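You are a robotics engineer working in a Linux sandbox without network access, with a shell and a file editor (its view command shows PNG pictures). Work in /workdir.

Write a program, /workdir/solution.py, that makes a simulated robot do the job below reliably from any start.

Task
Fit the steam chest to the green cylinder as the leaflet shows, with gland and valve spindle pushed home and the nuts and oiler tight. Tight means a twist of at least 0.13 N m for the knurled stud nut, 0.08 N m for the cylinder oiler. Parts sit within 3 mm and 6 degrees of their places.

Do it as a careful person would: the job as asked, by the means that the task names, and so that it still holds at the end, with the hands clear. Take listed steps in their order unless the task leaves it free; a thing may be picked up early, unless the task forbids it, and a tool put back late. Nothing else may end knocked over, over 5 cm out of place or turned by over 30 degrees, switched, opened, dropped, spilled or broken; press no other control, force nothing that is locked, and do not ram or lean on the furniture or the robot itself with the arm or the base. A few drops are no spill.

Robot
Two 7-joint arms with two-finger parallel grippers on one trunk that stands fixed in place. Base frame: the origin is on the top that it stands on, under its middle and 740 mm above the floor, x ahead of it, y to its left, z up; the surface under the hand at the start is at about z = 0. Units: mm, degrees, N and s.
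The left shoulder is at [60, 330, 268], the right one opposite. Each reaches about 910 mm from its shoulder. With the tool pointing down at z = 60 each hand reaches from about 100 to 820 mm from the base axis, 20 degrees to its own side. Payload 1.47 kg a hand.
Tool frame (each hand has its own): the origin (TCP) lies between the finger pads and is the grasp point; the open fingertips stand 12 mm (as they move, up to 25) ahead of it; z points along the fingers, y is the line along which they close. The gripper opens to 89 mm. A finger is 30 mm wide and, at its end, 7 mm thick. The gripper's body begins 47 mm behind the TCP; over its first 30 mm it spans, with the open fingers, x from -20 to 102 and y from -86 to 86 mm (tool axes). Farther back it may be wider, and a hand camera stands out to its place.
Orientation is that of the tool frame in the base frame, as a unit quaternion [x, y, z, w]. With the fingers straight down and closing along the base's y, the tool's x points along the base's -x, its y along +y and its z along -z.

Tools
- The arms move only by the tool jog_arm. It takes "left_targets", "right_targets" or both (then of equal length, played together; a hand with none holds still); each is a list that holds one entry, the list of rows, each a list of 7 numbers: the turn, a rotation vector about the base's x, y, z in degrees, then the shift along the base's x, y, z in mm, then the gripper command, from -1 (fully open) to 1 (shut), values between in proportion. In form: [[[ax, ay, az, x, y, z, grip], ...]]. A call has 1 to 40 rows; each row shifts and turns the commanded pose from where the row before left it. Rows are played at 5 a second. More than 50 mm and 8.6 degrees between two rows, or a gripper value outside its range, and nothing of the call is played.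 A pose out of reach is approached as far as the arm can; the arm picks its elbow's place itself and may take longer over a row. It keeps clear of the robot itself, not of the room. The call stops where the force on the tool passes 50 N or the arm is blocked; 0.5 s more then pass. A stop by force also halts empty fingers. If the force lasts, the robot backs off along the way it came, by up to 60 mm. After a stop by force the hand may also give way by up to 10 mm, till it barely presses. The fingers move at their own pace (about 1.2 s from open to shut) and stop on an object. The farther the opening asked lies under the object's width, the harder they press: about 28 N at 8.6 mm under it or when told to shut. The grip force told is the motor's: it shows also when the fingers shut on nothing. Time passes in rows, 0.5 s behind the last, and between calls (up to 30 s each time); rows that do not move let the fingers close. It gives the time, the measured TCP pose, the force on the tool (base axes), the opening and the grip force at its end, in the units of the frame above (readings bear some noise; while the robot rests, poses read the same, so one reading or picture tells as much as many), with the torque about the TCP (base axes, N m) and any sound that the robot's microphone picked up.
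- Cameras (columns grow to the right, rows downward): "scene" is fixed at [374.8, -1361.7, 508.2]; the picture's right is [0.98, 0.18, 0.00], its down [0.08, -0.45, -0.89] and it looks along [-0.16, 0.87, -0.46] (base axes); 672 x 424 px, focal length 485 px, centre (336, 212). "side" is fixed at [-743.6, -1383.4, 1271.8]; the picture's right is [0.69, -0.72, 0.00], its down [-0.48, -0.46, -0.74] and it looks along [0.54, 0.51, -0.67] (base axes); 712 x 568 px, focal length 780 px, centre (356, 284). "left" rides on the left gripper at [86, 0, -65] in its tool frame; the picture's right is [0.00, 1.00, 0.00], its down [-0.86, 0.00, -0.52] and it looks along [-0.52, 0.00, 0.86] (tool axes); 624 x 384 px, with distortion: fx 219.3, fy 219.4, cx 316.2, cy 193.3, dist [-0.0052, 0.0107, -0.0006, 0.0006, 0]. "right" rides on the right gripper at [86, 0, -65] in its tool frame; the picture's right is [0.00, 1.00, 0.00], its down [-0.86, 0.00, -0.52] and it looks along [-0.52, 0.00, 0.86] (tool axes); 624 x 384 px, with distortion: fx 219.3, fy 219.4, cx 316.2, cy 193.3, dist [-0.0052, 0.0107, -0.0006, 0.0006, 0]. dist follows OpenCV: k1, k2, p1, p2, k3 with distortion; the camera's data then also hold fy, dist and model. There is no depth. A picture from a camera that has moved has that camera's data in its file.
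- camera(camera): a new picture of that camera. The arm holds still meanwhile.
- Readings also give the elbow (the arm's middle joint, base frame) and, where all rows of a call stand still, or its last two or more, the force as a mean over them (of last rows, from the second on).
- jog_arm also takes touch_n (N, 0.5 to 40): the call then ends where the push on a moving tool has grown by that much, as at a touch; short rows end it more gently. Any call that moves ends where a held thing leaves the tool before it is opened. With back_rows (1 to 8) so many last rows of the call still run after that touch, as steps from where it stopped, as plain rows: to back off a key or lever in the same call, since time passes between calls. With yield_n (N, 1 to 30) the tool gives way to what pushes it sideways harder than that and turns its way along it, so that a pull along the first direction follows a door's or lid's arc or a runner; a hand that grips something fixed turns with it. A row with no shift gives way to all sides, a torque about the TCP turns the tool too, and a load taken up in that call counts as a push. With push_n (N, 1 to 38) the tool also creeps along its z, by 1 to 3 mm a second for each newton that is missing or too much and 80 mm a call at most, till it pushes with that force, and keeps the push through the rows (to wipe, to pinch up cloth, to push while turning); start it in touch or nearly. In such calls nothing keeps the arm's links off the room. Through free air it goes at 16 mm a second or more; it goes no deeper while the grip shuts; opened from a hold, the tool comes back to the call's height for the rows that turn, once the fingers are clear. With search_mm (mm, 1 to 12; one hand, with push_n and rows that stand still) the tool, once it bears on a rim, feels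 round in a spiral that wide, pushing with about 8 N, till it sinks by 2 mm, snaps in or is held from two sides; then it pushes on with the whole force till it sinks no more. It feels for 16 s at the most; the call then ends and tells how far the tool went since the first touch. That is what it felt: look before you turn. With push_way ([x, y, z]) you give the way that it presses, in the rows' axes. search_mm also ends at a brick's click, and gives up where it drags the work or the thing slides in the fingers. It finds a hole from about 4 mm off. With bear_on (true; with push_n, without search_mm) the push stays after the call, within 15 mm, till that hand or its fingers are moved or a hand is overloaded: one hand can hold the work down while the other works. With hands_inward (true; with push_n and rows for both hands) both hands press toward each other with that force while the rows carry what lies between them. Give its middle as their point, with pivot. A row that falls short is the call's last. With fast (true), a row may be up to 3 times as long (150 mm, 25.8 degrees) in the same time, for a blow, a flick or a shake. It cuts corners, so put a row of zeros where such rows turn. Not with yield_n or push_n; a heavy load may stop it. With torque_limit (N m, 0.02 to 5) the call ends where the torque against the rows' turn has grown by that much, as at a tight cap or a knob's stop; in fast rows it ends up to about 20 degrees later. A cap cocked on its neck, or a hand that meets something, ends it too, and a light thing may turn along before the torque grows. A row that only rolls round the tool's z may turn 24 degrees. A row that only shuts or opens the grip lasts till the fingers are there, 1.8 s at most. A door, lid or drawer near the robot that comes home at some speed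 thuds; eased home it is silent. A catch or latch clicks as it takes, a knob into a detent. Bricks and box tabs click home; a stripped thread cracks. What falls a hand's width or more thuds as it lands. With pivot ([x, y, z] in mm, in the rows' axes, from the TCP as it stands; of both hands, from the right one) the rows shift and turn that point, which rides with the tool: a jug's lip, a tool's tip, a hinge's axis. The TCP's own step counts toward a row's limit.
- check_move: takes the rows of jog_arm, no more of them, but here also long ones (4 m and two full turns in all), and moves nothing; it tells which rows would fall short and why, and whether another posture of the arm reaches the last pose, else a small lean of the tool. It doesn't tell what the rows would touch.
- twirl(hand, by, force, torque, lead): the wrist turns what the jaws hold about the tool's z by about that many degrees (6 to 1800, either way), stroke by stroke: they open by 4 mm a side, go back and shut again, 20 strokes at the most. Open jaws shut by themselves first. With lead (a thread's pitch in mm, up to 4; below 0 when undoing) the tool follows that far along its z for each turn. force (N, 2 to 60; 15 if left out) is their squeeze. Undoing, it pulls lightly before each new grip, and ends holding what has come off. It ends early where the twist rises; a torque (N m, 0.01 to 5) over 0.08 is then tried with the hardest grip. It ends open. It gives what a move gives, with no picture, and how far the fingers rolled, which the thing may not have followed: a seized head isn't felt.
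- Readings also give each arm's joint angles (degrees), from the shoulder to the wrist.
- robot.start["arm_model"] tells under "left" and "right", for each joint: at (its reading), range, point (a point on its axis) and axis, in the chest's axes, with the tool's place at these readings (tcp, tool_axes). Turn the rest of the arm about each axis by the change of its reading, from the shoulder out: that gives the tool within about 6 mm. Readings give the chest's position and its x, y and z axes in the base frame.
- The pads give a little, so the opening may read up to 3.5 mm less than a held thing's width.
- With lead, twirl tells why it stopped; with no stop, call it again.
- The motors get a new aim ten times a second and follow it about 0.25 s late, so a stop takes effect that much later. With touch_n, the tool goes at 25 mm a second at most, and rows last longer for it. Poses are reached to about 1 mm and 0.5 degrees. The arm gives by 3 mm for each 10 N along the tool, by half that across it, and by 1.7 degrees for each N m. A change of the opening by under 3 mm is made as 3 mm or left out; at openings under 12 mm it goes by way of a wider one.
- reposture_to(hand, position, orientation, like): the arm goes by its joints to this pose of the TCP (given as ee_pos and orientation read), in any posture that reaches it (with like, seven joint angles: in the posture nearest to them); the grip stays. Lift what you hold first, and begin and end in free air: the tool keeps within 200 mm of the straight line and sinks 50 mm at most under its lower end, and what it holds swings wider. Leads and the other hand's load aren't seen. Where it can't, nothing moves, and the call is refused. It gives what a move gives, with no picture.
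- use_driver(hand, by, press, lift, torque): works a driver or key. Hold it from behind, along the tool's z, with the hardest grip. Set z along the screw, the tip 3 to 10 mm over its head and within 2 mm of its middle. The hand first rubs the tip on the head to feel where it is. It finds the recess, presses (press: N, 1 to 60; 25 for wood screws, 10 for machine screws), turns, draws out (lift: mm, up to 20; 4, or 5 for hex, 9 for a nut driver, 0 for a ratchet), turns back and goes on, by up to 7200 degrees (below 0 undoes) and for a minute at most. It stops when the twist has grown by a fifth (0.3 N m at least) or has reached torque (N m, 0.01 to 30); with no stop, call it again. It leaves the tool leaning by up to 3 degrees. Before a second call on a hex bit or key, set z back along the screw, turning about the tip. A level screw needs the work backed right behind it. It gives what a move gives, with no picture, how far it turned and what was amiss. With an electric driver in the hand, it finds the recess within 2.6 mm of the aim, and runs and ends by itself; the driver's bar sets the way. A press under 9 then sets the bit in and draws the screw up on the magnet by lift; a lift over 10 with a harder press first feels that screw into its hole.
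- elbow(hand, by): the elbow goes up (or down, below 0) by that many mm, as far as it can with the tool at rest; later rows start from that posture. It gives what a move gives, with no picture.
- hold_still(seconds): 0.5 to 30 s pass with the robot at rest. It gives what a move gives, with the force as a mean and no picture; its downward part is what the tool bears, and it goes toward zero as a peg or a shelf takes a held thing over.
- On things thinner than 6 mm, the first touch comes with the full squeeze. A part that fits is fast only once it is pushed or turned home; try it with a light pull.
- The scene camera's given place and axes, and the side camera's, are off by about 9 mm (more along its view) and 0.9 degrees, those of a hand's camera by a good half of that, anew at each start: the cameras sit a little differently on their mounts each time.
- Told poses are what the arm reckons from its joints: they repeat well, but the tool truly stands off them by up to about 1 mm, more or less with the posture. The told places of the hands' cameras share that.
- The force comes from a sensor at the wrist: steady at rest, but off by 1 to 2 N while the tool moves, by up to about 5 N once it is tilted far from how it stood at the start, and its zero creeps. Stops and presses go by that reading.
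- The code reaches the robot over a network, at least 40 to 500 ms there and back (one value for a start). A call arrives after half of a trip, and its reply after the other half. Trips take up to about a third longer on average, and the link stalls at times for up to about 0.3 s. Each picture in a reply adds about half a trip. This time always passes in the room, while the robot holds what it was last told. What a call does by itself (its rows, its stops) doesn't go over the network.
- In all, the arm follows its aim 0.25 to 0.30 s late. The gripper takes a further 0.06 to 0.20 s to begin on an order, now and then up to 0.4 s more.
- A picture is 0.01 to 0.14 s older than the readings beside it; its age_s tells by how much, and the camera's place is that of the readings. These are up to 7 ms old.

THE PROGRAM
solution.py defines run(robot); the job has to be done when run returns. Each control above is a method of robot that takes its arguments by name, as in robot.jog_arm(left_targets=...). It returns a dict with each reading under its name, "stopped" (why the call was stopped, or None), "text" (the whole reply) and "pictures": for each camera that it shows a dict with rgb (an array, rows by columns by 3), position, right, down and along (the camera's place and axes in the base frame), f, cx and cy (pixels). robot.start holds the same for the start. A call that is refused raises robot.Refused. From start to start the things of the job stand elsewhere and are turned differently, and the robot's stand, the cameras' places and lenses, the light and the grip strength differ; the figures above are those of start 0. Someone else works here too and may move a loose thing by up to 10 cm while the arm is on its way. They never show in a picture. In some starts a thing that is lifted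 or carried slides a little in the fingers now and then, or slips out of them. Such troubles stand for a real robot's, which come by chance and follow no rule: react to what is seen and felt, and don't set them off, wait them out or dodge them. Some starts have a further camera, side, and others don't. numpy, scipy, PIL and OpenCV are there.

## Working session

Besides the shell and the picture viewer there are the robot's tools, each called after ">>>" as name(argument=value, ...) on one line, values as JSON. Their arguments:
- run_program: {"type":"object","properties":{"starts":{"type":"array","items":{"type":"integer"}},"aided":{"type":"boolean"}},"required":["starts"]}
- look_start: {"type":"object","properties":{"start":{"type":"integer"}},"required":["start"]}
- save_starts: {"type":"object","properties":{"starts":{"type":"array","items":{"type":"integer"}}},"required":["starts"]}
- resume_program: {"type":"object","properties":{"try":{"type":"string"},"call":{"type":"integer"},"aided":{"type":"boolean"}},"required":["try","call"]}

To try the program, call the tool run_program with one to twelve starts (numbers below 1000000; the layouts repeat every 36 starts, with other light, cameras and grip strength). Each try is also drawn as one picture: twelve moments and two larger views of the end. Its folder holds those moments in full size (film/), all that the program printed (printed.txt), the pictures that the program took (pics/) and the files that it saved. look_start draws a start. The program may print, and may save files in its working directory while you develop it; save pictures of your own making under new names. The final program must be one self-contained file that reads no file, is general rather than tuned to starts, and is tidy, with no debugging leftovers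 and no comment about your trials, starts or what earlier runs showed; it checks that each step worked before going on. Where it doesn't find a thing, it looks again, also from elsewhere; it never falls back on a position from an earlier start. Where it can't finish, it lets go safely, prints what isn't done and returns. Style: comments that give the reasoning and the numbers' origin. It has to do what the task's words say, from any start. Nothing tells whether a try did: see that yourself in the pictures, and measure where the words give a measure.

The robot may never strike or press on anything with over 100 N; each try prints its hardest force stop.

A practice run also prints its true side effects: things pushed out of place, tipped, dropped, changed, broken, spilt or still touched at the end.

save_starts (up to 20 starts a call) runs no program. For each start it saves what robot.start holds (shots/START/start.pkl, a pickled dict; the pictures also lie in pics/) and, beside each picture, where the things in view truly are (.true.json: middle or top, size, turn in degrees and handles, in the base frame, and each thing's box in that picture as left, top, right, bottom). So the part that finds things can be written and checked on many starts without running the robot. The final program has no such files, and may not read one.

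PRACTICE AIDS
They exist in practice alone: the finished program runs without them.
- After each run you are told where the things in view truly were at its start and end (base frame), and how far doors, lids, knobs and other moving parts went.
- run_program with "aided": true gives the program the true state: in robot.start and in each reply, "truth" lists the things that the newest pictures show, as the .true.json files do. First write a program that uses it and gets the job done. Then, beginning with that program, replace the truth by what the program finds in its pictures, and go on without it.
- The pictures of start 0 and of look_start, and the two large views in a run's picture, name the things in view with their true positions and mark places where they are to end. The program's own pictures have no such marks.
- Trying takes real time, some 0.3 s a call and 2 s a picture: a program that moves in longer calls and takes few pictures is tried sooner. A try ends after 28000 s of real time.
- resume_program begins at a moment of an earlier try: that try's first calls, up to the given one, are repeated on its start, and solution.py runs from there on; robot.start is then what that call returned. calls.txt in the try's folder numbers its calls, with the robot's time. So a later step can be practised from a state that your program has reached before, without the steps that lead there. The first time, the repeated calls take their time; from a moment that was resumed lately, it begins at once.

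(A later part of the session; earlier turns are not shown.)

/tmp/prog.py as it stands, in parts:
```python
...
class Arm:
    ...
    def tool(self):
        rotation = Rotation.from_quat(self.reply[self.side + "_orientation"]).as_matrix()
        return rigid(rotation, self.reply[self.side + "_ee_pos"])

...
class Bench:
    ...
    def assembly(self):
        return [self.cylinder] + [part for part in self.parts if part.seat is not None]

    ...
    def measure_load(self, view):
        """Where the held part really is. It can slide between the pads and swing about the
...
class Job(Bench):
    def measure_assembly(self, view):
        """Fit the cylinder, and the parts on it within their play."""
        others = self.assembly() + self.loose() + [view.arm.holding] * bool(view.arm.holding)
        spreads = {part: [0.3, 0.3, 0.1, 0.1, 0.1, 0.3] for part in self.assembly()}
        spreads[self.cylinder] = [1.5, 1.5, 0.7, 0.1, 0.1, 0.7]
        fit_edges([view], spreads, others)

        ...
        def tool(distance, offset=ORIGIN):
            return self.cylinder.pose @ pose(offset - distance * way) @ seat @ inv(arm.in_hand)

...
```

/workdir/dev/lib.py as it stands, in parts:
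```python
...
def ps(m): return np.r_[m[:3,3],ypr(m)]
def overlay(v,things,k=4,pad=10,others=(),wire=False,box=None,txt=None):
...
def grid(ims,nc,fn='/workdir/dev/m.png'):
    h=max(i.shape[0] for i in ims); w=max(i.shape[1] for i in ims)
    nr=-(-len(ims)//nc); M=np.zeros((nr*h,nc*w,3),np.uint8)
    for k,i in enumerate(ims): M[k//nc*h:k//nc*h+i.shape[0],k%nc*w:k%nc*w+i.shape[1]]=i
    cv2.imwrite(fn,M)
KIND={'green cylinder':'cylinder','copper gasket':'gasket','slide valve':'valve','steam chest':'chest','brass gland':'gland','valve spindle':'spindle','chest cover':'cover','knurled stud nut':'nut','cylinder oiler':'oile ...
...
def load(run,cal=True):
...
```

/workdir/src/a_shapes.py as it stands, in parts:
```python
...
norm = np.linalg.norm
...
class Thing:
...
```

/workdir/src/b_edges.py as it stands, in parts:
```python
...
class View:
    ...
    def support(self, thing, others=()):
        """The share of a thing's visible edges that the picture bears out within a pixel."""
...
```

```bash
cd /workdir && cat > dev/r1.py <<'E'
exec(open('/workdir/dev/lib.py').read())
run=sys.argv[1]; V,A=load(run)
for v in V:
    if v.n in map(int,sys.argv[2:]):
        print(v.n,[ (t['name'],t['centre'],t['yaw'],t.get('tilt')) for t in v.d['truth'] if t['name'] in KIND][:14])
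        print(ps(v.tool)); print([(k,ps(p)) for k,p,s in v.d['things'] if k=='cylinder'])
E
python dev/r1.py 036_start5 59; cut -c1-250 runs/036_start1/log.txt | sed -n 49,140p;  cut -c1-250 runs/036_start8/log.txt | tail -32 | head -16
```

```text
59 [('copper gasket', [208.0, 308.0, 21.0], -84.0, 0), ('steam chest', [375.0, 160.0, 13.0], -134.0, 0), ('slide valve', [186.0, 191.0, 11.0], 128.0, 0), ('brass gland', [337.0, -248.0, 10.0], 81.0, 0), ('valve spindle', [280.0, -324.0, 25.0], -91.0, 15), ('copper gasket', [297.0, 62.0, 143.0], 90.0, 0), ('chest cover', [332.0, -135.0, 13.0], -175.0, 0), ('cylinder oiler', [440.0, -246.0, 12.0], 30.0, 86), ('knurled stud nut', [471.0, -3.0, 6.0], 140.0, 0), ('knurled stud nut', [140.0, 20.0, 6.0], 61.0, 0), ('knurled stud nut', [409.0, 60.0, 6.0], -169.0, 0), ('knurled stud nut', [244.0, -230.0, 6.0], -122.0, 0), ('green cylinder', [296.0, -4.0, 65.0], -90.0, 0)]
[ 298.43   61.18  160.49  -90.24   -0.01 -179.93]
[('cylinder', array([296.43,  16.16,   0.  , -90.16,   0.  ,   0.  ]))]
47 94s jog_a l 14  [339.  426.8  93.6 -88.9   0.1   0.1] e [ 0.5 -0.7  0.4] F [0.2, -0.3, 0.2] T [0.04, 0.04, -0.01] w 66.0 J7 75.8  
48 camera left
49 97s jog_a l 1  [339.2 425.8  93.2 -88.9   0.1   0.1] e [ 0.9 -1.1 -0. ] F [-0.1, 0.0, 0.1] T [-0.01, 0.0, -0.01] w 66.0 J7 75.9  
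50 100s jog_a l 14 {'touch_n': 6} [338.6 426.2  38.5 -88.9   0.1   0.1] e [ 0.3 -0.7  0.3] F [0.3, -0.1, 0.1] T [0.02, 0.05, -0.02] w 66.0 J7 74.5  
51 102s jog_a l 1  [338.7 426.2  38.8 -88.9   0.1   0.1] e [ 0.3 -0.6  0.5] F [0.0, -0.2, 0.8] T [0.0, 0.05, -0.02] w 58.0 J7 74.5  
52 103s jog_a l 3  [338.5 426.3  46.5 -88.9   0.1   0.1] e [ 0.2 -0.6  0.3] F [0.0, 0.1, -0.3] T [-0.01, 0.0, -0.02] w 58.0 J7 74.8  
53 105s jog_a l 3  [339.2 426.1  68.  -88.9  -0.   -0.3] e [ 0.9 -0.8 -0.2] F [0.1, -0.1, -0.7] T [0.01, 0.02, -0.02] w 58.0 J7 75.6  
54 check left 9 every row is in reach
55 109s jog_a l 13  [297.3  72.1 160.7 -89.7  -0.2  -0.1] e [ 0.9  0.6 -0.2] F [0.2, 0.0, -0.4] T [-0.01, 0.03, -0.02] w 58.0 J7 127.2  
56 camera left
57 112s jog_a l 3  [296.1 116.8 160.9 -90.8  -0.5  -0. ] e [ 0.8 -0.3  0. ] F [0.0, 0.0, -0.4] T [0.0, 0.01, -0.01] w 58.0 J7 120.1  
58 113s jog_a l 2 {'touch_n': 5} [295.6 116.9 153.2 -90.8  -0.5  -0.2] e [ 0.3 -0.2  0.4] F [0.1, -0.2, -0.2] T [0.02, 0.02, -0.01] w 58.0 J7 120.2  
59 114s jog_a l 1  [295.6 117.  153.1 -90.8  -0.5  -0. ] e [ 0.3 -0.1  0.3] F [0.3, 0.1, -0.2] T [-0.01, 0.05, -0.02] w 58.0 J7 120.2  
60 116s jog_a l 40 {'touch_n': 3} [295.6 116.4 147.5 -90.6  -0.5  -0.2] e [ 0.3 -0.7 42.6] F [0.0, -0.9, -0.9] T [-0.01, 0.02, 0.01] w 58.0 J7 120.3 stopped in row 7 (left hand): the force on the tool changed by as much as was asked; the commanded p 
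   # slide gasket [0. 0. 0.] 50.7 [ 0.  -0.9 -0.9]
61 117s jog_a l 1  [295.  117.9 149.7 -90.2   0.   -0.2] e [-0.3  0.8 -0.3] F [-0.2, -0.3, -0.6] T [0.06, -0.03, -0.02] w 58.0 J7 120.0  
62 118s jog_a l 1  [295.2 116.7 149.8 -90.3   0.    0. ] e [-0.1  0.3 -0.2] F [0.0, -0.1, -0.5] T [0.01, 0.0, -0.01] w 58.0 J7 120.2  
63 122s jog_a l 40 {'touch_n': 3} [295.4 116.3 131.8 -90.2   0.    0. ] e [ 0.1 -0.1 29.3] F [0.1, -0.9, -0.6] T [0.03, -0.01, 0.0] w 58.0 J7 120.5 stopped in row 18 (left hand): the force on the tool changed by as much as was asked; the commanded  
   # slide gasket [0.7 0.  0. ] 35.0 [ 0.1 -0.9 -0.6]
64 124s jog_a l 1  [295.4 116.2 134.8 -90.6  -0.2  -0. ] e [ 0.1 -0.2  0.5] F [-0.2, -3.5, -1.7] T [-0.06, -0.03, 0.06] w 58.0 J7 120.4  
65 124s jog_a l 1  [295.5 116.3 134.9 -90.6  -0.1   0.1] e [ 0.2 -1.5  0.6] F [-0.8, -5.7, -1.4] T [-0.12, -0.01, 0.13] w 58.0 J7 120.3  
66 126s jog_a l 28 {'touch_n': 3} [296.  116.5 133.8 -90.5  -0.2   0.2] e [ 0.7 -1.3 32.5] F [-0.3, -3.2, -0.6] T [-0.03, 0.01, 0.05] w 58.0 J7 120.4 stopped in row 5 (left hand): the force on the tool changed by as much as was asked; the commanded p
   # slide gasket [-0.7 -0.  -0. ] 37.0 [-0.3 -3.2 -0.6]
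67 127s jog_a l 1  [294.9 117.  136.4 -90.3  -0.2   0.4] e [-0.4 -0.8  0.1] F [0.4, -7.0, -2.5] T [-0.12, -0.04, 0.12] w 58.0 J7 120.6  
68 128s jog_a l 1  [295.  117.  136.4 -90.4  -0.3   0.3] e [-1.  -0.1  0.1] F [-0.7, -5.9, -1.5] T [-0.08, 0.0, 0.07] w 58.0 J7 120.6  
69 130s jog_a l 30 {'touch_n': 3} [295.1 117.  136.2 -90.4  -0.1   0.4] e [-0.9 -0.1 34.9] F [0.2, -3.3, -0.9] T [-0.05, 0.03, 0.04] w 58.0 J7 120.4 stopped in row 3 (left hand): the force on the tool changed by as much as was asked; the commanded p 
   # slide gasket [0.  0.7 0. ] 39.4 [ 0.2 -3.3 -0.9]
70 131s jog_a l 1  [295.4 117.4 138.2 -90.4  -0.4  -0.2] e [-0.6  0.3 -0.5] F [-1.3, -6.7, -2.5] T [-0.01, -0.02, 0.07] w 58.0 J7 120.5  
71 132s jog_a l 1  [294.8 117.2 138.6 -90.4  -0.6  -0.3] e [ 0.2  0.1 -0.1] F [2.3, -5.9, -2.0] T [-0.03, 0.02, 0.02] w 58.0 J7 120.7  
72 133s jog_a l 32 {'touch_n': 3} [294.9 117.2 138.4 -90.4  -0.7  -0.4] e [ 0.3  0.1 37.1] F [0.3, -3.4, -1.2] T [0.0, 0.04, 0.0] w 58.0 J7 120.7 stopped in row 2 (left hand): the force on the tool changed by as much as was asked; the commanded p 
   # slide gasket [-0.  -0.7 -0. ] 41.6 [ 0.3 -3.4 -1.2]
73 134s jog_a l 1  [294.7 117.8 141.8 -90.3  -0.    0.3] e [0.1 0.7 0.9] F [2.0, -5.9, -1.9] T [-0.04, -0.01, 0.01] w 58.0 J7 120.1  
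74 135s jog_a l 1  [295.2 117.8 141.7 -90.4  -0.1   0.1] e [-0.7  1.2  0.8] F [-1.2, -3.7, -0.4] T [-0.06, 0.04, 0.01] w 58.0 J7 120.1  
75 138s jog_a l 34 {'touch_n': 3} [295.5 117.6 132.8 -90.4  -0.3  -0. ] e [-0.3  1.  31.5] F [-0.2, -1.3, -0.8] T [0.01, 0.03, -0.04] w 58.0 J7 120.4 stopped in row 9 (left hand): the force on the tool changed by as much as was asked; the commanded p
   # slide gasket [0.52 0.52 0.  ] 36.0 [-0.2 -1.3 -0.8]
76 138s jog_a l 1  [295.8 117.5 136.  -90.4  -0.3  -0. ] e [-0.1  0.9  0.7] F [0.1, -0.5, -0.5] T [-0.01, 0.04, -0.03] w 58.0 J7 120.3  
77 139s jog_a l 1  [294.5 117.6 135.7 -90.4  -0.2   0.1] e [-0.3  1.   0.4] F [0.3, -0.3, -0.3] T [0.0, 0.05, -0.02] w 58.0 J7 120.4  
78 146s jog_a l 29 {'touch_n': 3} [295.1 117.1 101.  -90.4  -0.3  -0. ] e [ 0.3  0.5 -0.3] F [0.1, -0.1, -0.3] T [0.02, 0.03, -0.02] w 58.0 J7 121.4  
   # slide gasket [ 0.52 -0.52  0.  ] 4.2 [ 0.1 -0.1 -0.3]
79 147s jog_a l 1  [295.2 117.1 101.1 -90.4  -0.3  -0. ] e [ 0.4  0.5 -0.2] F [0.1, -0.2, 0.3] T [0.03, 0.03, -0.01] w 69.9 J7 121.4  
80 149s jog_a l 3  [294.7 117.6 111.1 -90.4  -0.2   0.1] e [-0.1  1.  -0.2] F [0.0, 0.0, 0.1] T [-0.01, 0.01, -0.02] w 69.9 J7 121.0  
81 150s jog_a l 3  [294.5 117.5 145.9 -90.4  -0.2   0.1] e [-0.2 -0.1 -0.2] F [-0.1, 0.2, -0.2] T [-0.02, -0.01, -0.02] w 69.9 J7 120.1  
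82 check left 1 every row is in reach
83 151s jog_a l 2  [296.5  70.9 158.3 -90.9  -0.4   0.1] e [0.4 0.  0.5] F [0.2, -0.1, 0.2] T [0.01, 0.03, -0.02] w 88.8 J7 126.2  
84 camera left
   # seated gasket [-0.   -0.11  0.67] [-0.33  1.49 -0.22] 0.82
===== 2 the slide valve cpu 20 real 145
85 check left 9 every row is in reach
86 160s jog_a l 26  [224.9 319.6  88.3 146.9  20.   -0.1] e [ 0.4  1.  -0.9] F [-0.4, -0.6, 0.0] T [0.09, -0.01, -0.06] w 41.6 J7 -6.9  
87 camera left
88 162s jog_a l 1  [224.2 319.4  89.7 147.4  20.1  -0. ] e [-0.2  0.4  0.5] F [0.0, -0.5, -0.2] T [0.08, 0.03, -0.05] w 41.6 J7 -6.6  
89 166s jog_a l 14 {'touch_n': 6} [224.7 319.8  34.8 147.4  20.1  -0. ] e [0.3 0.8 0.6] F [0.0, -0.6, -0.1] T [0.09, 0.02, -0.05] w 41.6 J7 -6.0  
90 168s jog_a l 1  [224.6 319.8  34.9 147.4  20.    0.1] e [0.2 0.6 0.6] F [-0.5, -0.5, 0.4] T [0.07, 0.01, -0.05] w 28.3 J7 -6.0  
91 169s jog_a l 3  [224.4 319.1  43.5 147.9  20.    0. ] e [0.  0.1 1.3] F [-0.2, -0.5, -1.4] T [0.07, -0.01, -0.05] w 28.3 J7 -5.7  
92 170s jog_a l 3  [224.5 319.2  64.7 147.9  20.    0. ] e [0.1 0.2 0.5] F [0.2, -0.4, -1.4] T [0.06, 0.04, -0.04] w 28.3 J7 -6.2  
93 check left 11 every row is in reach
94 177s jog_a l 27  [295.8 103.1 171.9 -90.4  20.1  -0.2] e [-0.1  0.5 -0.3] F [0.0, -0.2, -1.1] T [0.05, 0.01, -0.02] w 28.3 J7 103.0  
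95 camera left
96 178s jog_a l 2  [294.9 123.8 171.6 -90.4  20.5  -0.2] e [-0.5  0.2 -0.5] F [0.3, -0.1, -1.0] T [0.05, 0.05, -0.03] w 28.3 J7 100.3  
97 181s jog_a l 11 {'touch_n': 5} [295.6 124.1 120.5 -90.4  20.5  -0.2] e [0.2 0.5 0.4] F [0.1, -0.3, -1.0] T [0.08, 0.02, -0.03] w 28.3 J7 94.5  
98 182s jog_a l 1  [295.8 124.  120.4 -90.4  20.5  -0.2] e [0.4 0.4 0.3] F [0.0, -0.3, -0.9] T [0.08, 0.01, -0.02] w 28.3 J7 94.4  
99 185s jog_a l 8 {'touch_n': 3} [296.1 123.9 112.8 -90.5  20.5  -0.1] e [0.7 0.3 2.2] F [0.4, -0.2, 0.3] T [0.03, 0.03, -0.04] w 28.3 J7 93.3 stopped in row 8 (left hand): the force on the tool changed by as much as was asked; the commanded p 
   # slide valve [0. 0. 0.] 0.7 [ 0.4 -0.2  0.3]
100 186s jog_a l 1  [296.1 123.9 112.8 -90.5  20.5  -0.1] e [0. 0. 0.] F [0.4, -0.1, 0.3] T [0.02, 0.07, -0.05] w 40.0 J7 93.3  
101 188s jog_a l 3  [295.6 124.3 122.9 -90.5  20.5  -0.1] e [-0.5  0.4  0.1] F [0.1, 0.0, 0.2] T [0.01, 0.03, -0.03] w 40.0 J7 94.7  
102 189s jog_a l 3  [296.1 123.8 158.3 -90.6  20.5  -0.1] e [ 0.5 -0.5  0.4] F [0.0, 0.0, 0.2] T [0.02, 0.01, -0.02] w 40.0 J7 98.7  
103 check left 1 every row is in reach
104 191s jog_a l 1  [295.  102.8 168.8 -90.1  20.5  -0.1] e [-0.7 -0.7 -0.1] F [0.2, 0.1, 0.3] T [0.01, 0.05, -0.03] w 88.8 J7 102.3  
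105 camera left
   # seated valve [-2.1   0.71 -0.22] [ 0.32 -0.25  0.04] 0.96
===== 3 the chest cpu 24 real 178
106 check left 5 every row is in reach
107 195s jog_a l 11  [ 169.9   73.9  122.6 -138.1   -0.2   -0.3] e [ 0.2  0.2 -0.4] F [-0.1, -0.1, 0.0] T [0.02, 0.0, -0.02] w 88.8 J7 93.6  
108 camera left
109 check left 10 every row is in reach
110 204s jog_a l 32  [152.2  65.9 121.7   6.7  -0.   -0.2] e [-0.1 -0.  -1.3] F [-0.1, -0.1, 0.4] T [0.03, 0.01, -0.02] w 88.8 J7 -96.5  
111 camera left
112 check left 8 every row is in reach
113 212s jog_a l 27  [ 173.7   68.   121.6 -173.5    0.1   -0.2] e [ 1.6 -0.2 -1.4] F [-0.1, 0.0, 0.2] T [0.0, 0.0, -0.02] w 88.8 J7 62.1  
114 camera left
115 check left 7 every row is in reach
116 219s jog_a l 23  [155.3  60.2 121.   41.6   0.1  -0.3] e [ 0.6 -0.2 -2. ] F [0.2, 0.0, 0.2] T [0.01, 0.04, -0.02] w 88.8 J7 -64.7  
117 camera left
118 check left 4 every row is in reach
119 223s jog_a l 9  [160.1  57.5 120.8  76.7   0.   -0.2] e [ 0.2  0.1 -2.2] F [-0.4, 0.1, 0.0] T [0.01, -0.05, -0.02] w 88.8 J7 -34.4  
120 camera left
121 check left 8 every row is in reach
122 230s jog_a l 26  [ 164.7   76.3  121.6 -103.2   -0.3   -0.2] e [ 0.2 -0.5 -1.4] F [0.0, 0.1, 0.2] T [0.0, 0.02, -0.03] w 88.8 J7 123.4  
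123 camera left
Traceback (most recent call last):
  File "solution.py", line 1867, in run
    spy.note('=====',k,name,'cpu %.0f real %.0f'%(_time.process_time(),_time.time()-spy.t0)); f(*args)
50 93s jog_a l 11  [276.3 239.2  92.9 -79.4   0.2  -0. ] e [ 0.5  0.6 -0.3] F [-0.1, 0.1, 0.0] T [-0.03, -0.02, 0.01] w 72.0 J7 115.5  
51 camera left
52 95s jog_a l 1  [275.5 238.9  93.3 -79.4   0.2  -0. ] e [ 0.1 -0.3  0.1] F [0.0, 0.2, 0.0] T [-0.04, -0.01, 0.0] w 72.0 J7 115.5  
53 98s jog_a l 14 {'touch_n': 6} [275.2 239.   38.5 -79.4   0.2  -0. ] e [-0.2 -0.2  0.3] F [-0.1, 0.0, -0.1] T [0.0, -0.02, 0.01] w 72.0 J7 115.2  
54 100s jog_a l 1  [275.2 239.   38.6 -79.4   0.2  -0. ] e [-0.2 -0.1  0.3] F [0.1, 0.1, 0.5] T [0.04, 0.01, 0.0] w 58.0 J7 115.2  
55 101s jog_a l 3  [275.2 239.1  46.3 -79.4   0.2  -0. ] e [-0.2 -0.1  0.1] F [-0.1, 0.0, -0.7] T [-0.01, -0.01, 0.0] w 58.0 J7 115.1  
56 102s jog_a l 3  [275.5 239.4  68.3 -79.4   0.2  -0. ] e [0.1 0.2 0.1] F [0.0, 0.0, -1.0] T [-0.01, 0.0, -0.01] w 58.0 J7 115.0  
57 check left 13 every row is in reach
58 104s jog_a l 28  [302.8 225.1  68.1 -94.2   0.1  -0.1] e [  6.3 164.5 -92.8] F [0.2, 0.1, -0.1] T [0.0, 0.03, 0.0] w 45.2 J7 102.9 stopped in row 4 (left hand): the held thing left the tool; the commanded pose is now the measured o 
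Traceback (most recent call last):
  File "solution.py", line 1867, in run
    spy.note('=====',k,name,'cpu %.0f real %.0f'%(_time.process_time(),_time.time()-spy.t0)); f(*args)
                                                                                              ~^^^^^^^
  File "solution.py", line 1713, in fit_plate
    tool = self.take_aim(plan.arm, seat, -Z, start)
  File "solution.py", line 1665, in take_aim
```

```bash
cd /workdir && cut -c1-230 runs/036_start13/log.txt | sed -n 49,150p | grep -v "check "
```

```text
47 92s jog_a l 14  [ 410.7  215.4   93.2 -119.5   -0.1   -0.2] e [ 0.4  0.  -0. ] F [-0.1, -0.1, 0.1] T [-0.02, -0.02, 0.0] w 66.0 J7 81.1  
48 camera left
49 94s jog_a l 1  [ 409.2  213.8   93.  -119.2   -0.1   -0.2] e [-0.5 -0.9 -0.2] F [0.0, 0.0, 0.3] T [-0.02, -0.01, -0.01] w 66.0 J7 81.6  
50 97s jog_a l 14 {'touch_n': 6} [ 409.9  214.1   38.4 -119.2   -0.1   -0.2] e [ 0.2 -0.6  0.2] F [-0.3, -0.3, 0.2] T [0.03, -0.05, 0.0] w 66.0 J7 77.5  
51 99s jog_a l 1  [ 409.8  214.1   38.6 -119.2   -0.1   -0.2] e [ 0.1 -0.5  0.3] F [-0.3, -0.3, 0.7] T [0.02, -0.07, 0.0] w 58.0 J7 77.5  
52 100s jog_a l 3  [ 410.3  214.5   46.8 -119.2    0.    -0.2] e [ 0.6 -0.2  0.6] F [-0.3, -0.1, -0.9] T [0.0, -0.05, 0.0] w 58.0 J7 78.3  
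53 101s jog_a l 3  [ 409.7  214.7   68.5 -119.2   -0.1   -0.2] e [ 0.  -0.   0.3] F [0.2, -0.2, -0.8] T [0.02, 0.02, 0.0] w 58.0 J7 80.0  
55 106s jog_a l 21  [295.5 -40.2 161.   90.2   0.2  -0.1] e [ 0.  -0.8  0.1] F [0.4, -0.2, -0.7] T [0.02, 0.06, -0.01] w 58.0 J7 -32.1  
56 camera left
57 108s jog_a l 3  [296.7 -82.1 160.6  89.7  -0.1  -0.1] e [ 0.6 -0.5 -0.3] F [-0.2, 0.1, -1.0] T [-0.03, -0.04, 0.0] w 58.0 J7 -30.2  
58 109s jog_a l 2 {'touch_n': 5} [296.2 -81.2 152.7  89.7  -0.1  -0.1] e [0.1 0.4 0.2] F [0.2, -0.4, -0.5] T [0.05, 0.01, 0.01] w 58.0 J7 -30.2  
59 110s jog_a l 1  [296.3 -81.2 152.6  90.1  -0.2   0.2] e [0.2 0.4 0.1] F [-0.3, -0.2, -0.2] T [0.01, -0.05, 0.0] w 58.0 J7 -30.3  
60 115s jog_a l 40 {'touch_n': 3} [296.5 -81.7 130.9  90.1  -0.2   0.2] e [ 0.4 -0.1 26.3] F [-0.1, -0.4, -0.8] T [0.0, -0.02, 0.0] w 58.0 J7 -30.4 stopped in row 21 (left hand): the force on the tool changed by as much as was ask
   # slide gasket [0. 0. 0.] 34.4 [-0.1 -0.4 -0.8]
61 116s jog_a l 1  [296.2 -81.9 134.3  90.2  -0.1  -0.2] e [ 0.1 -0.3  0.9] F [-0.3, -0.3, -0.5] T [0.02, -0.05, 0.0] w 58.0 J7 -29.7  
62 116s jog_a l 1  [295.5 -82.2 133.9  90.2  -0.1  -0.2] e [-0.6  0.1  0.5] F [0.3, -0.2, -0.5] T [0.02, -0.03, -0.01] w 58.0 J7 -29.6  
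63 118s jog_a l 28 {'touch_n': 3} [295.5 -82.5 131.4  90.2  -0.   -0.3] e [-0.6 -0.2 30.4] F [0.4, -0.3, 0.1] T [0.03, 0.03, 0.0] w 58.0 J7 -29.6 stopped in row 5 (left hand): the force on the tool changed by as much as was asked;
   # slide gasket [0.7 0.  0. ] 34.9 [ 0.4 -0.3  0.1]
64 119s jog_a l 1  [296.2 -81.9 134.3  90.2  -0.2   0.2] e [0.1 0.4 0.4] F [-0.2, 0.0, -0.1] T [-0.01, -0.04, 0.0] w 58.0 J7 -30.3  
65 120s jog_a l 1  [295.8 -81.4 134.1  90.   -0.3   0.2] e [-0.3 -0.5  0.2] F [0.7, -2.1, -0.8] T [-0.04, 0.01, -0.03] w 58.0 J7 -30.4  
66 122s jog_a l 28 {'touch_n': 3} [296.3 -81.6 131.4  90.   -0.3   0. ] e [ 0.2 -0.7 30.4] F [0.0, -1.0, 0.3] T [0.04, -0.02, -0.02] w 58.0 J7 -30.3 stopped in row 5 (left hand): the force on the tool changed by as much as was ask
   # slide gasket [-0.7 -0.  -0. ] 34.9 [ 0.  -1.   0.3]
67 122s jog_a l 1  [295.7 -81.6 133.8  89.9   0.1   0.2] e [-0.4 -0.7 -0.1] F [-0.7, -4.0, -1.9] T [-0.01, -0.03, 0.06] w 58.0 J7 -30.2  
68 123s jog_a l 1  [295.7 -81.6 133.8  89.9   0.1   0.2] e [-1.1  0.  -0.1] F [-0.8, -4.0, -2.0] T [-0.02, -0.05, 0.05] w 58.0 J7 -30.2  
69 125s jog_a l 28 {'touch_n': 3} [296.8 -81.6 132.2  89.9   0.2   0.2] e [ 0.  -0.  31.2] F [-0.3, -1.4, -1.1] T [0.02, -0.01, 0.0] w 58.0 J7 -30.3 stopped in row 4 (left hand): the force on the tool changed by as much as was ask
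   # slide gasket [0.  0.7 0. ] 35.7 [-0.3 -1.4 -1.1]
70 126s jog_a l 1  [296.5 -81.4 134.2  89.8  -0.5  -0. ] e [-0.3  0.2 -0.5] F [0.1, -3.0, -1.8] T [-0.02, -0.02, 0.02] w 58.0 J7 -30.4  
71 126s jog_a l 1  [295.7 -81.4 135.7  90.   -0.5   0. ] e [0.3 0.2 1. ] F [0.6, -2.7, -1.1] T [-0.02, -0.04, 0.01] w 58.0 J7 -30.3  
72 128s jog_a l 29 {'touch_n': 3} [295.2 -81.6 133.6  90.   -0.2   0.1] e [-0.2 -0.  32.6] F [0.1, -1.5, -0.9] T [-0.01, -0.03, 0.01] w 58.0 J7 -30.3 stopped in row 4 (left hand): the force on the tool changed by as much as was as
   # slide gasket [-0.  -0.7 -0. ] 37.1 [ 0.1 -1.5 -0.9]
73 129s jog_a l 1  [295.4 -81.3 136.2  90.   -0.4  -0.1] e [0.  0.3 0.1] F [1.3, -3.6, -2.5] T [0.01, 0.0, 0.01] w 58.0 J7 -30.2  
74 130s jog_a l 1  [296.5 -81.5 136.3  89.9  -0.2   0.1] e [-0.1  0.6  0.2] F [-0.3, -1.6, -1.0] T [0.0, 0.0, 0.01] w 58.0 J7 -30.4  
75 132s jog_a l 30 {'touch_n': 3} [297.3 -81.5 131.3  89.9  -0.3  -0. ] e [ 0.7  0.6 30.3] F [-0.1, -0.9, 0.3] T [0.07, -0.01, 0.0] w 58.0 J7 -30.4 stopped in row 7 (left hand): the force on the tool changed by as much as was aske
   # slide gasket [0.52 0.52 0.  ] 34.8 [-0.1 -0.9  0.3]
76 132s jog_a l 1  [295.7 -81.7 134.2  90.   -0.3   0. ] e [-0.9  0.4  0.4] F [0.3, -0.6, -0.6] T [0.07, 0.03, -0.01] w 58.0 J7 -30.3  
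77 133s jog_a l 1  [295.8 -81.7 134.2  90.   -0.2   0.1] e [0.3 0.4 0.4] F [0.3, -0.6, -0.6] T [0.07, 0.03, 0.0] w 58.0 J7 -30.3  
78 135s jog_a l 28 {'touch_n': 3} [295.6 -82.4 131.3  90.   -0.2   0. ] e [ 0.1 -0.3 30.3] F [-0.1, -0.3, 0.2] T [0.09, -0.09, 0.03] w 58.0 J7 -30.1 stopped in row 5 (left hand): the force on the tool changed by as much as was ask
   # slide gasket [ 0.52 -0.52  0.  ] 34.8 [-0.1 -0.3  0.2]
79 136s jog_a l 1  [295.5 -81.4 134.   90.   -0.2   0.1] e [-0.   0.7  0.2] F [0.5, -0.4, -1.1] T [0.04, 0.04, 0.01] w 58.0 J7 -30.2  
80 137s jog_a l 1  [295.5 -81.4 134.2  89.9  -0.4   0.1] e [-1.1 -0.3  0.4] F [-0.2, -3.1, -1.5] T [-0.01, 0.04, 0.03] w 58.0 J7 -30.3  
81 138s jog_a l 28 {'touch_n': 3} [296.4 -81.3 131.3  90.   -0.5   0. ] e [-0.2 -0.2 30.3] F [0.0, -1.2, -0.1] T [0.03, -0.03, 0.01] w 58.0 J7 -30.3 stopped in row 5 (left hand): the force on the tool changed by as much as was ask
   # slide gasket [-0.52  0.52  0.  ] 34.8 [ 0.  -1.2 -0.1]
82 139s jog_a l 1  [295.8 -81.4 133.3  90.   -0.1   0.1] e [-0.8 -0.3 -0.5] F [0.2, -4.8, -2.0] T [0.01, 0.03, 0.05] w 58.0 J7 -30.2  
83 140s jog_a l 1  [295.7 -81.5 134.   90.   -0.1   0.1] e [ 0.2 -0.4  0.2] F [1.1, -4.0, -1.5] T [0.0, 0.03, 0.01] w 58.0 J7 -30.1  
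84 142s jog_a l 28 {'touch_n': 3} [295.3 -81.4 131.5  90.   -0.2   0.1] e [-0.2 -0.3 30.5] F [1.1, -3.6, 0.0] T [-0.09, -0.02, 0.02] w 58.0 J7 -30.1 stopped in row 5 (left hand): the force on the tool changed by as much as was ask
   # slide gasket [-0.52 -0.52 -0.  ] 35.0 [ 1.1 -3.6  0. ]
85 143s jog_a l 1  [295.5 -81.6 132.6  90.    0.3   0.2] e [-0.  -0.5 -1.4] F [0.3, -5.1, -2.4] T [-0.04, -0.01, 0.03] w 58.0 J7 -30.0  
86 144s jog_a l 1  [295.8 -81.6 132.9  89.8   0.3   0.2] e [-0.3  1.4 -1.1] F [-0.7, -2.4, -1.0] T [-0.05, 0.0, 0.02] w 58.0 J7 -30.0  
87 150s jog_a l 28 {'touch_n': 3} [296.1 -81.7 100.5  90.    0.3   0.2] e [ 0.   1.3 -0.5] F [-0.1, -0.4, -0.5] T [0.03, -0.04, 0.0] w 58.0 J7 -30.0  
   # slide gasket [1.4 0.  0. ] 4.1 [-0.1 -0.4 -0.5]
88 151s jog_a l 1  [296.  -81.7 100.4  90.    0.4  -0.2] e [-0.1  1.3 -0.6] F [0.2, -0.4, 0.1] T [0.04, 0.01, 0.0] w 70.0 J7 -29.4  
89 152s jog_a l 3  [296.  -82.1 110.1  90.    0.4  -0.2] e [-0.1  0.9 -0.9] F [0.3, -0.2, 0.3] T [0.0, 0.04, 0.0] w 70.0 J7 -29.3  
90 154s jog_a l 3  [296.2 -81.9 145.5  90.    0.4  -0.2] e [0.2 0.2 0.4] F [-0.2, -0.1, 0.1] T [-0.01, -0.05, 0.0] w 70.0 J7 -29.3  
92 155s jog_a l 2  [295.2 -38.9 158.   90.5  -0.2   0. ] e [-0.6  0.3  0.3] F [0.2, -0.1, 0.3] T [-0.02, 0.01, 0.0] w 88.8 J7 -32.2  
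93 camera left
   # seated gasket [ 0.87 -0.22  0.78] [-0.54  1.86  0.06] 0.88
===== 2 the slide valve cpu 21 real 158
95 161s jog_a l 24  [329.8 114.8 210.  -90.1 -19.9   0.2] e [-0.2 -0.2  0. ] F [0.3, -0.1, 0.5] T [-0.03, 0.02, 0.01] w 88.8 J7 139.2  
96 camera left
98 164s jog_a l 7  [329.2 345.3 210.  -90.1 -19.7  -0. ] e [-0.8  0.3  0. ] F [-0.2, -0.4, 0.2] T [0.03, -0.05, -0.01] w 88.8 J7 112.8  
99 camera left
101 167s jog_a l 13  [ 160.   690.   300.3 -120.     0.2    0.1] e [ 0.  -0.   0.3] F [0.2, -0.4, -0.1] T [0.04, 0.01, 0.0] w 88.8 J7 25.3  
103 172s jog_a r 20  [ 329.6 -115.7  210.6   90.   -20.1   -0.3] e [-0.4 -0.7  0.6] F [0.1, -0.4, -0.3] T [0.0, -0.03, -0.05] w 88.8 J7 118.4  
104 camera right
106 176s jog_a r 7  [ 330.1 -345.5  209.6   90.1  -20.    -0.3] e [ 0.1 -0.5 -0.4] F [-0.3, -0.1, -0.2] T [-0.02, -0.07, -0.03] w 88.8 J7 88.9  
107 camera right
109 178s jog_a r 7  [ 329.4 -575.1  209.4   90.3  -19.9    0.3] e [-0.6 -0.1 -0.6] F [-0.2, 0.1, -0.5] T [-0.06, -0.07, -0.04] w 88.8 J7 64.6  
110 camera right
112 190s jog_a r 8  [ 160.2 -689.7  299.8  119.7    0.1   -0.1] e [ 0.2  0.3 -0.2] F [0.1, 0.0, -0.3] T [0.01, 0.01, 0.0] w 88.8 J7 -4.4  
114 195s jog_a l 20  [221.4 115.9 210.  -90.1 -19.9  -0. ] e [1.4 0.9 0. ] F [-0.2, -0.3, 0.6] T [-0.01, -0.05, -0.01] w 88.8 J7 144.3  
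115 camera left
117 199s jog_a l 10  [219.8 344.5 210.6 -90.1 -19.9  -0. ] e [-0.2 -0.5  0.6] F [-0.4, -0.2, 0.0] T [0.02, -0.07, -0.03] w 88.8 J7 111.5  
118 camera left
120 203s jog_a l 16  [ 160.1  689.9  300.5 -120.3   -0.    -0.3] e [ 0.1 -0.1  0.5] F [0.4, -0.2, 0.0] T [0.0, 0.06, -0.01] w 88.8 J7 23.4  
122 209s jog_a r 20  [ 220.8 -116.6  210.6   90.1  -20.     0.2] e [ 0.8 -1.6  0.6] F [-0.1, -0.3, -0.3] T [-0.01, -0.03, -0.05] w 88.8 J7 111.1  
123 camera right
125 213s jog_a r 10  [ 219.4 -345.3  210.5   90.1  -20.     0.2] e [-0.6 -0.3  0.5] F [-0.2, -0.3, -0.2] T [0.0, -0.06, -0.04] w 88.8 J7 80.0  
126 camera right
128 216s jog_a r 10  [ 219.5 -574.8  209.9   90.1  -19.8    0.1] e [-0.5  0.2 -0.1] F [-0.5, -0.1, -0.1] T [-0.03, -0.09, -0.03] w 88.8 J7 46.0  
129 camera right
Traceback (most recent call last):
  File "solution.py", line 1867, in run
    spy.note('=====',k,name,'cpu %.0f real %.0f'%(_time.process_time(),_time.time()-spy.t0)); f(*args)
                                                                                              ~^^^^^^^
  File "solution.py", line 1718, in fit_valve
    plan, seat = self.fetch("valve", any_yaw(pose(78 * Z), 180))
                 ~~~~~~~~~~^^^^^^^^^^^^^^^^^^^^^^^^^^^^^^^^^^^^^
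```

```bash
cd /workdir && cat >> dev/lib.py <<'E'
def note(*a): print('  #',*a)
def jobat(v):
    """a Job as it was when the picture was taken"""
    d=v.d; j=Job.__new__(Job); a=v.arm; a.mount_error=d['mount_error']; a.width=d['width']; a.in_hand=d['in_hand']; a.holding=None
    j.arms=[a]; j.parts=[]; j.stands={}; j.heights=None; j.columns=[]; j.bore_known=False
    for k,p,s in d['things']:
        t=Thing(k,p); t.seat=s
        if k=='cylinder': j.cylinder=t
        else: j.parts.append(t)
    if d['holding']: a.holding=min([t for t in j.parts if t.kind==d['holding']],key=lambda t:norm(t.centre-v.tool[:3,3]))
    return j
def getv(run,n):
    return [v for v in load(run)[0] if v.n==n][0]
E
cat > dev/r2.py <<'E'
exec(open('/workdir/dev/lib.py').read())
ims=[]
for s in sys.argv[1:]:
    run,n=s.split(':'); v=getv(run,int(n)); j=jobat(v); a=v.arm
    print('mount',ps(a.mount_error)); print('before',ps(j.cylinder.pose),ps(a.in_hand) if a.holding else '')
    if a.holding: j.measure_load(v)
    j.measure_assembly(v)
    print('after ',ps(j.cylinder.pose),ps(a.in_hand) if a.holding else '',v.support(j.cylinder,j.assembly()+[a.holding]*bool(a.holding)))
    ims.append(overlay(v,j.assembly()+[a.holding]*bool(a.holding),k=3.2,box=(190,0,450,300)))
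grid(ims,len(ims))
E
python dev/r2.py 036_start5:59 036_start1:56
```

```text
mount [ 0.89 -3.74 -2.49 -0.05 -0.19 -0.44]
before [296.43  16.16   0.   -90.16   0.     0.  ] [  0.     0.    18.23   0.     0.   180.  ]
after  [296.22  16.27  -0.31 -89.98   0.01   0.02] [  -1.04    0.74   18.81   -0.08   -0.46 -179.98] 0.8379888268156425
mount [-2.    0.8   6.82 -0.17 -0.22 -0.03]
before [296.28 116.55   0.   -89.89   0.     0.  ] [ -0.     0.    18.23   0.     0.   180.  ]
after  [296.41 116.29  -0.   -90.3    0.01  -0.04] [  -0.93    1.16   18.78   -0.13   -0.29 -179.96] 0.8578947368421053
```

View /workdir/dev/m.png

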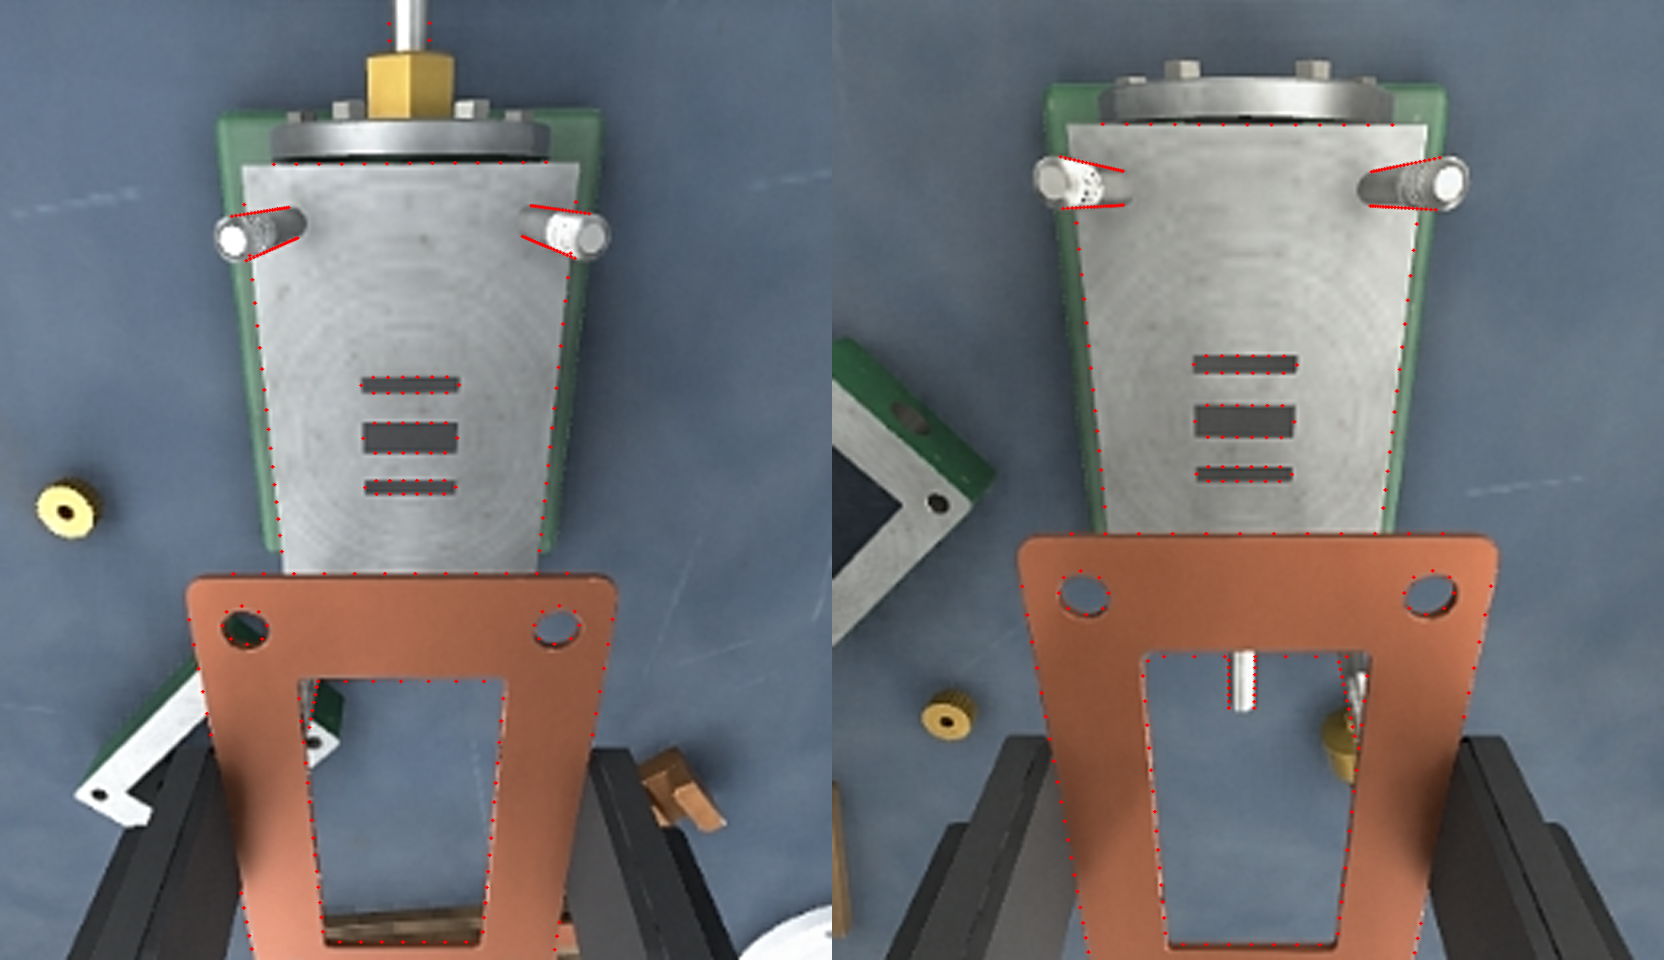

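```bash
cd /workdir && python - <<'E'
exec(open('/workdir/dev/lib.py').read())
v=getv('036_start5',59)
for t in v.d['truth']: print({k:t[k] for k in t if k not in('box',)})
E
cat dev/q4.py
```

```text
{'name': 'copper gasket', 'centre': [208.0, 308.0, 21.0], 'size': [96.0, 58.0, 2.0], 'yaw': -84.0, 'tilt': 0, 'foot_top_z': [20.0, 22.0]}
{'name': 'steam chest', 'centre': [375.0, 160.0, 13.0], 'size': [96.0, 58.0, 26.0], 'yaw': -134.0, 'tilt': 0, 'foot_top_z': [0.0, 26.0]}
{'name': 'slide valve', 'centre': [186.0, 191.0, 11.0], 'size': [30.0, 28.0, 22.0], 'yaw': 128.0, 'tilt': 0, 'foot_top_z': [0.0, 22.0]}
{'name': 'brass gland', 'centre': [337.0, -248.0, 10.0], 'size': [26.0, 23.0, 20.0], 'yaw': 81.0, 'tilt': 0, 'foot_top_z': [0.0, 20.0]}
{'name': 'valve spindle', 'centre': [280.0, -324.0, 25.0], 'size': [128.0, 15.0, 15.0], 'yaw': -91.0, 'tilt': 15, 'foot_top_z': [16.0, 34.0]}
{'name': 'copper gasket', 'centre': [297.0, 62.0, 143.0], 'size': [96.0, 58.0, 2.0], 'yaw': 90.0, 'tilt': 0, 'foot_top_z': [142.0, 144.0]}
{'name': 'chest cover', 'centre': [332.0, -135.0, 13.0], 'size': [96.0, 58.0, 26.0], 'yaw': -175.0, 'tilt': 0, 'foot_top_z': [0.0, 26.0]}
{'name': 'cylinder oiler', 'centre': [440.0, -246.0, 12.0], 'size': [26.0, 26.0, 38.0], 'yaw': 30.0, 'tilt': 86, 'foot_top_z': [-2.0, 27.0]}
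{'name': 'knurled stud nut', 'centre': [471.0, -3.0, 6.0], 'size': [18.0, 18.0, 12.0], 'yaw': 140.0, 'tilt': 0, 'foot_top_z': [0.0, 12.0]}
{'name': 'knurled stud nut', 'centre': [140.0, 20.0, 6.0], 'size': [18.0, 18.0, 12.0], 'yaw': 61.0, 'tilt': 0, 'foot_top_z': [0.0, 12.0]}
{'name': 'knurled stud nut', 'centre': [409.0, 60.0, 6.0], 'size': [18.0, 18.0, 12.0], 'yaw': -169.0, 'tilt': 0, 'foot_top_z': [0.0, 12.0]}
{'name': 'knurled stud nut', 'centre': [244.0, -230.0, 6.0], 'size': [18.0, 18.0, 12.0], 'yaw': -122.0, 'tilt': 0, 'foot_top_z': [0.0, 12.0]}
{'name': 'green cylinder', 'centre': [296.0, -4.0, 65.0], 'size': [162.0, 100.0, 130.0], 'yaw': -90.0, 'tilt': 0, 'foot_top_z': [0.0, 130.0]}
{'name': 'gasket rack', 'centre': [255.0, 313.0, 10.0], 'size': [75.0, 170.0, 20.0], 'yaw': -84.0, 'tilt': 0, 'foot_top_z': [0.0, 20.0]}
{'name': 'leaflet', 'centre': [610.0, 1.0, 133.0], 'size': [420.0, 193.0, 265.0], 'yaw': -90.0, 'tilt': 0, 'foot_top_z': [0.0, 265.0]}
{'name': 'leaflet', 'centre': [425.0, -850.0, 133.0], 'size': [420.0, 193.0, 265.0], 'yaw': -90.0, 'tilt': 0, 'foot_top_z': [0.0, 265.0]}
from lib import *
def gland(p):
    s = Shape()
    s.lathe("brass", ORIGIN, X, [(-p['L'], p['r']-p['cr']),(-p['L']+p['c'], p['r']), (0, p['r'])])
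    s.lathe("brass", ORIGIN, X, [(0, p['R']), (p['H'], p['R'])], sides=6, outlined=False)
    corners = p['R'] * s.spokes(X, 6)
    for a, b in zip(corners, np.roll(corners, 1, 0)):
        s.line(a + X, a + 12 * X); s.line(a, b,2.6); s.line(a + p['H'] * X, b + p['H'] * X,2.6)
    s.circle(-p['L'] * X, X, p['r']-p['cr']); s.circle(p['H']*X,X,p['h'],12)
    return s
def spindle(p):
    s = Shape()
    s.lathe("steel", ORIGIN, X, [(-p['L'], p['t']), (-p['L']+p['c'], p['r']), (0, p['r'])], sides=8)
    s.lathe("steel", ORIGIN, X, [(0, p['R']), (p['H'], p['R'])])
    for x in (0, p['H']): s.circle(x * X, X, p['R'], 24)
    s.circle(-p['L']*X,X,p['t'],8)
    return s
def nut(p):
    s = Shape()
    s.lathe("brass", ORIGIN, Z, [(0, p['R']), (12, p['R'])], sides=16)
    s.circle(0*Z,Z,p['r0'],24); s.circle(12*Z,Z,p['r1'],24); s.circle(12*Z,Z,p['h'],12)
    return s
def oiler(p):
    s = Shape()
    s.lathe("brass", ORIGIN, Z, [(0, p['s']), (p['a'], p['s']), (p['b'], p['R']), (p['c'], p['R'])])
    s.lathe("brass", ORIGIN, Z, [(p['c'], p['Q']), (p['d'], p['Q']), (p['e'], 4)])
    s.lathe("brass", ORIGIN, Z, [(p['e'], p['k']), (p['f'], p['k'])], sides=8)
    for z, radius, count in ((0, p['s'], 16), (p['b'], p['R'], 24), (p['d'], p['Q'], 24), (p['f'], p['k'], 8)):
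        s.circle(z * Z, Z, radius, count)
    return s
P={'gland':dict(L=12,r=6,cr=.8,c=2,R=11.5,H=14,h=3.8),'spindle':dict(L=104,t=.8,c=6,r=3,R=7.5,H=24),'nut':dict(R=8.8,r0=8.8,r1=8.8,h=2.6),'oiler':dict(s=6.5,a=9,b=14,R=12,c=28,Q=13,d=31,e=34,k=3,f=38)}
kind=sys.argv[1]; p=P[kind]; f=globals()[kind]; C=[]
for run in sys.argv[3:]:
    V,A=load(run)
    C+=[(norm(t.centre-v.camera[:3,3]),v,t) for v in V for t in v.truth if t.kind==kind and share_in_sight(v,t,v.unhidden())>.95]
C=sorted(C,key=lambda x:x[0])[:int(sys.argv[2])]; print([int(c[0]) for c in C])
for d,v,t in C: t.shape=f(p); sharpen(v,t)
def score(sh):
    o=[]
    for d,v,t in C:
        t.shape=sh; fit_edges([v],{t:sliding(t,1,2,0.0)},reaches=(1.5,)); pt,w=v.visible_edges(t); px,n=v.pixels_and_normals(t.pose,pt,w); e=v.edges_near(px,n,2); o.append(np.nan_to_num(np.exp(-(e/.7)**2)).mean())
    return np.mean(o)
best=score(f(p)); print(best)
for st in (.5,.25,.25,.12):
    for k in p:
        for sg in (-1,1):
            while True:
                q=dict(p); q[k]=round(q[k]+sg*st,2)
                try: s=score(f(q))
                except Exception: break
                if s>best+3e-4: best=s; p=q
                else: break
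    print(round(best,3),p)
for d,v,t in C: t.shape=f(p)
grid([overlay(v,[t],None,txt=f'd{d:.0f} s{v.support(t):.2f}') for d,v,t in C[:4]],4,f'/tmp/{kind}.png')
```

```bash
cd /workdir && python - <<'E'
exec(open('/workdir/dev/lib.py').read())
ims=[]
for run,n,box in (('036_start5',59,(250,40,320,95)),('036_start5',59,(330,40,400,95)),('036_start1',56,(245,30,315,85)),('036_start5',59,(240,170,310,225)),('036_start5',59,(325,170,395,225)),('036_start1',56,(340,160,410,215))):
    v=getv(run,n); a=box
    ims.append(cv2.resize(v.rgb[a[1]:a[3],a[0]:a[2],::-1],None,fx=7,fy=7,interpolation=cv2.INTER_CUBIC))
grid(ims,3)
E
```

```text
(no output)
```

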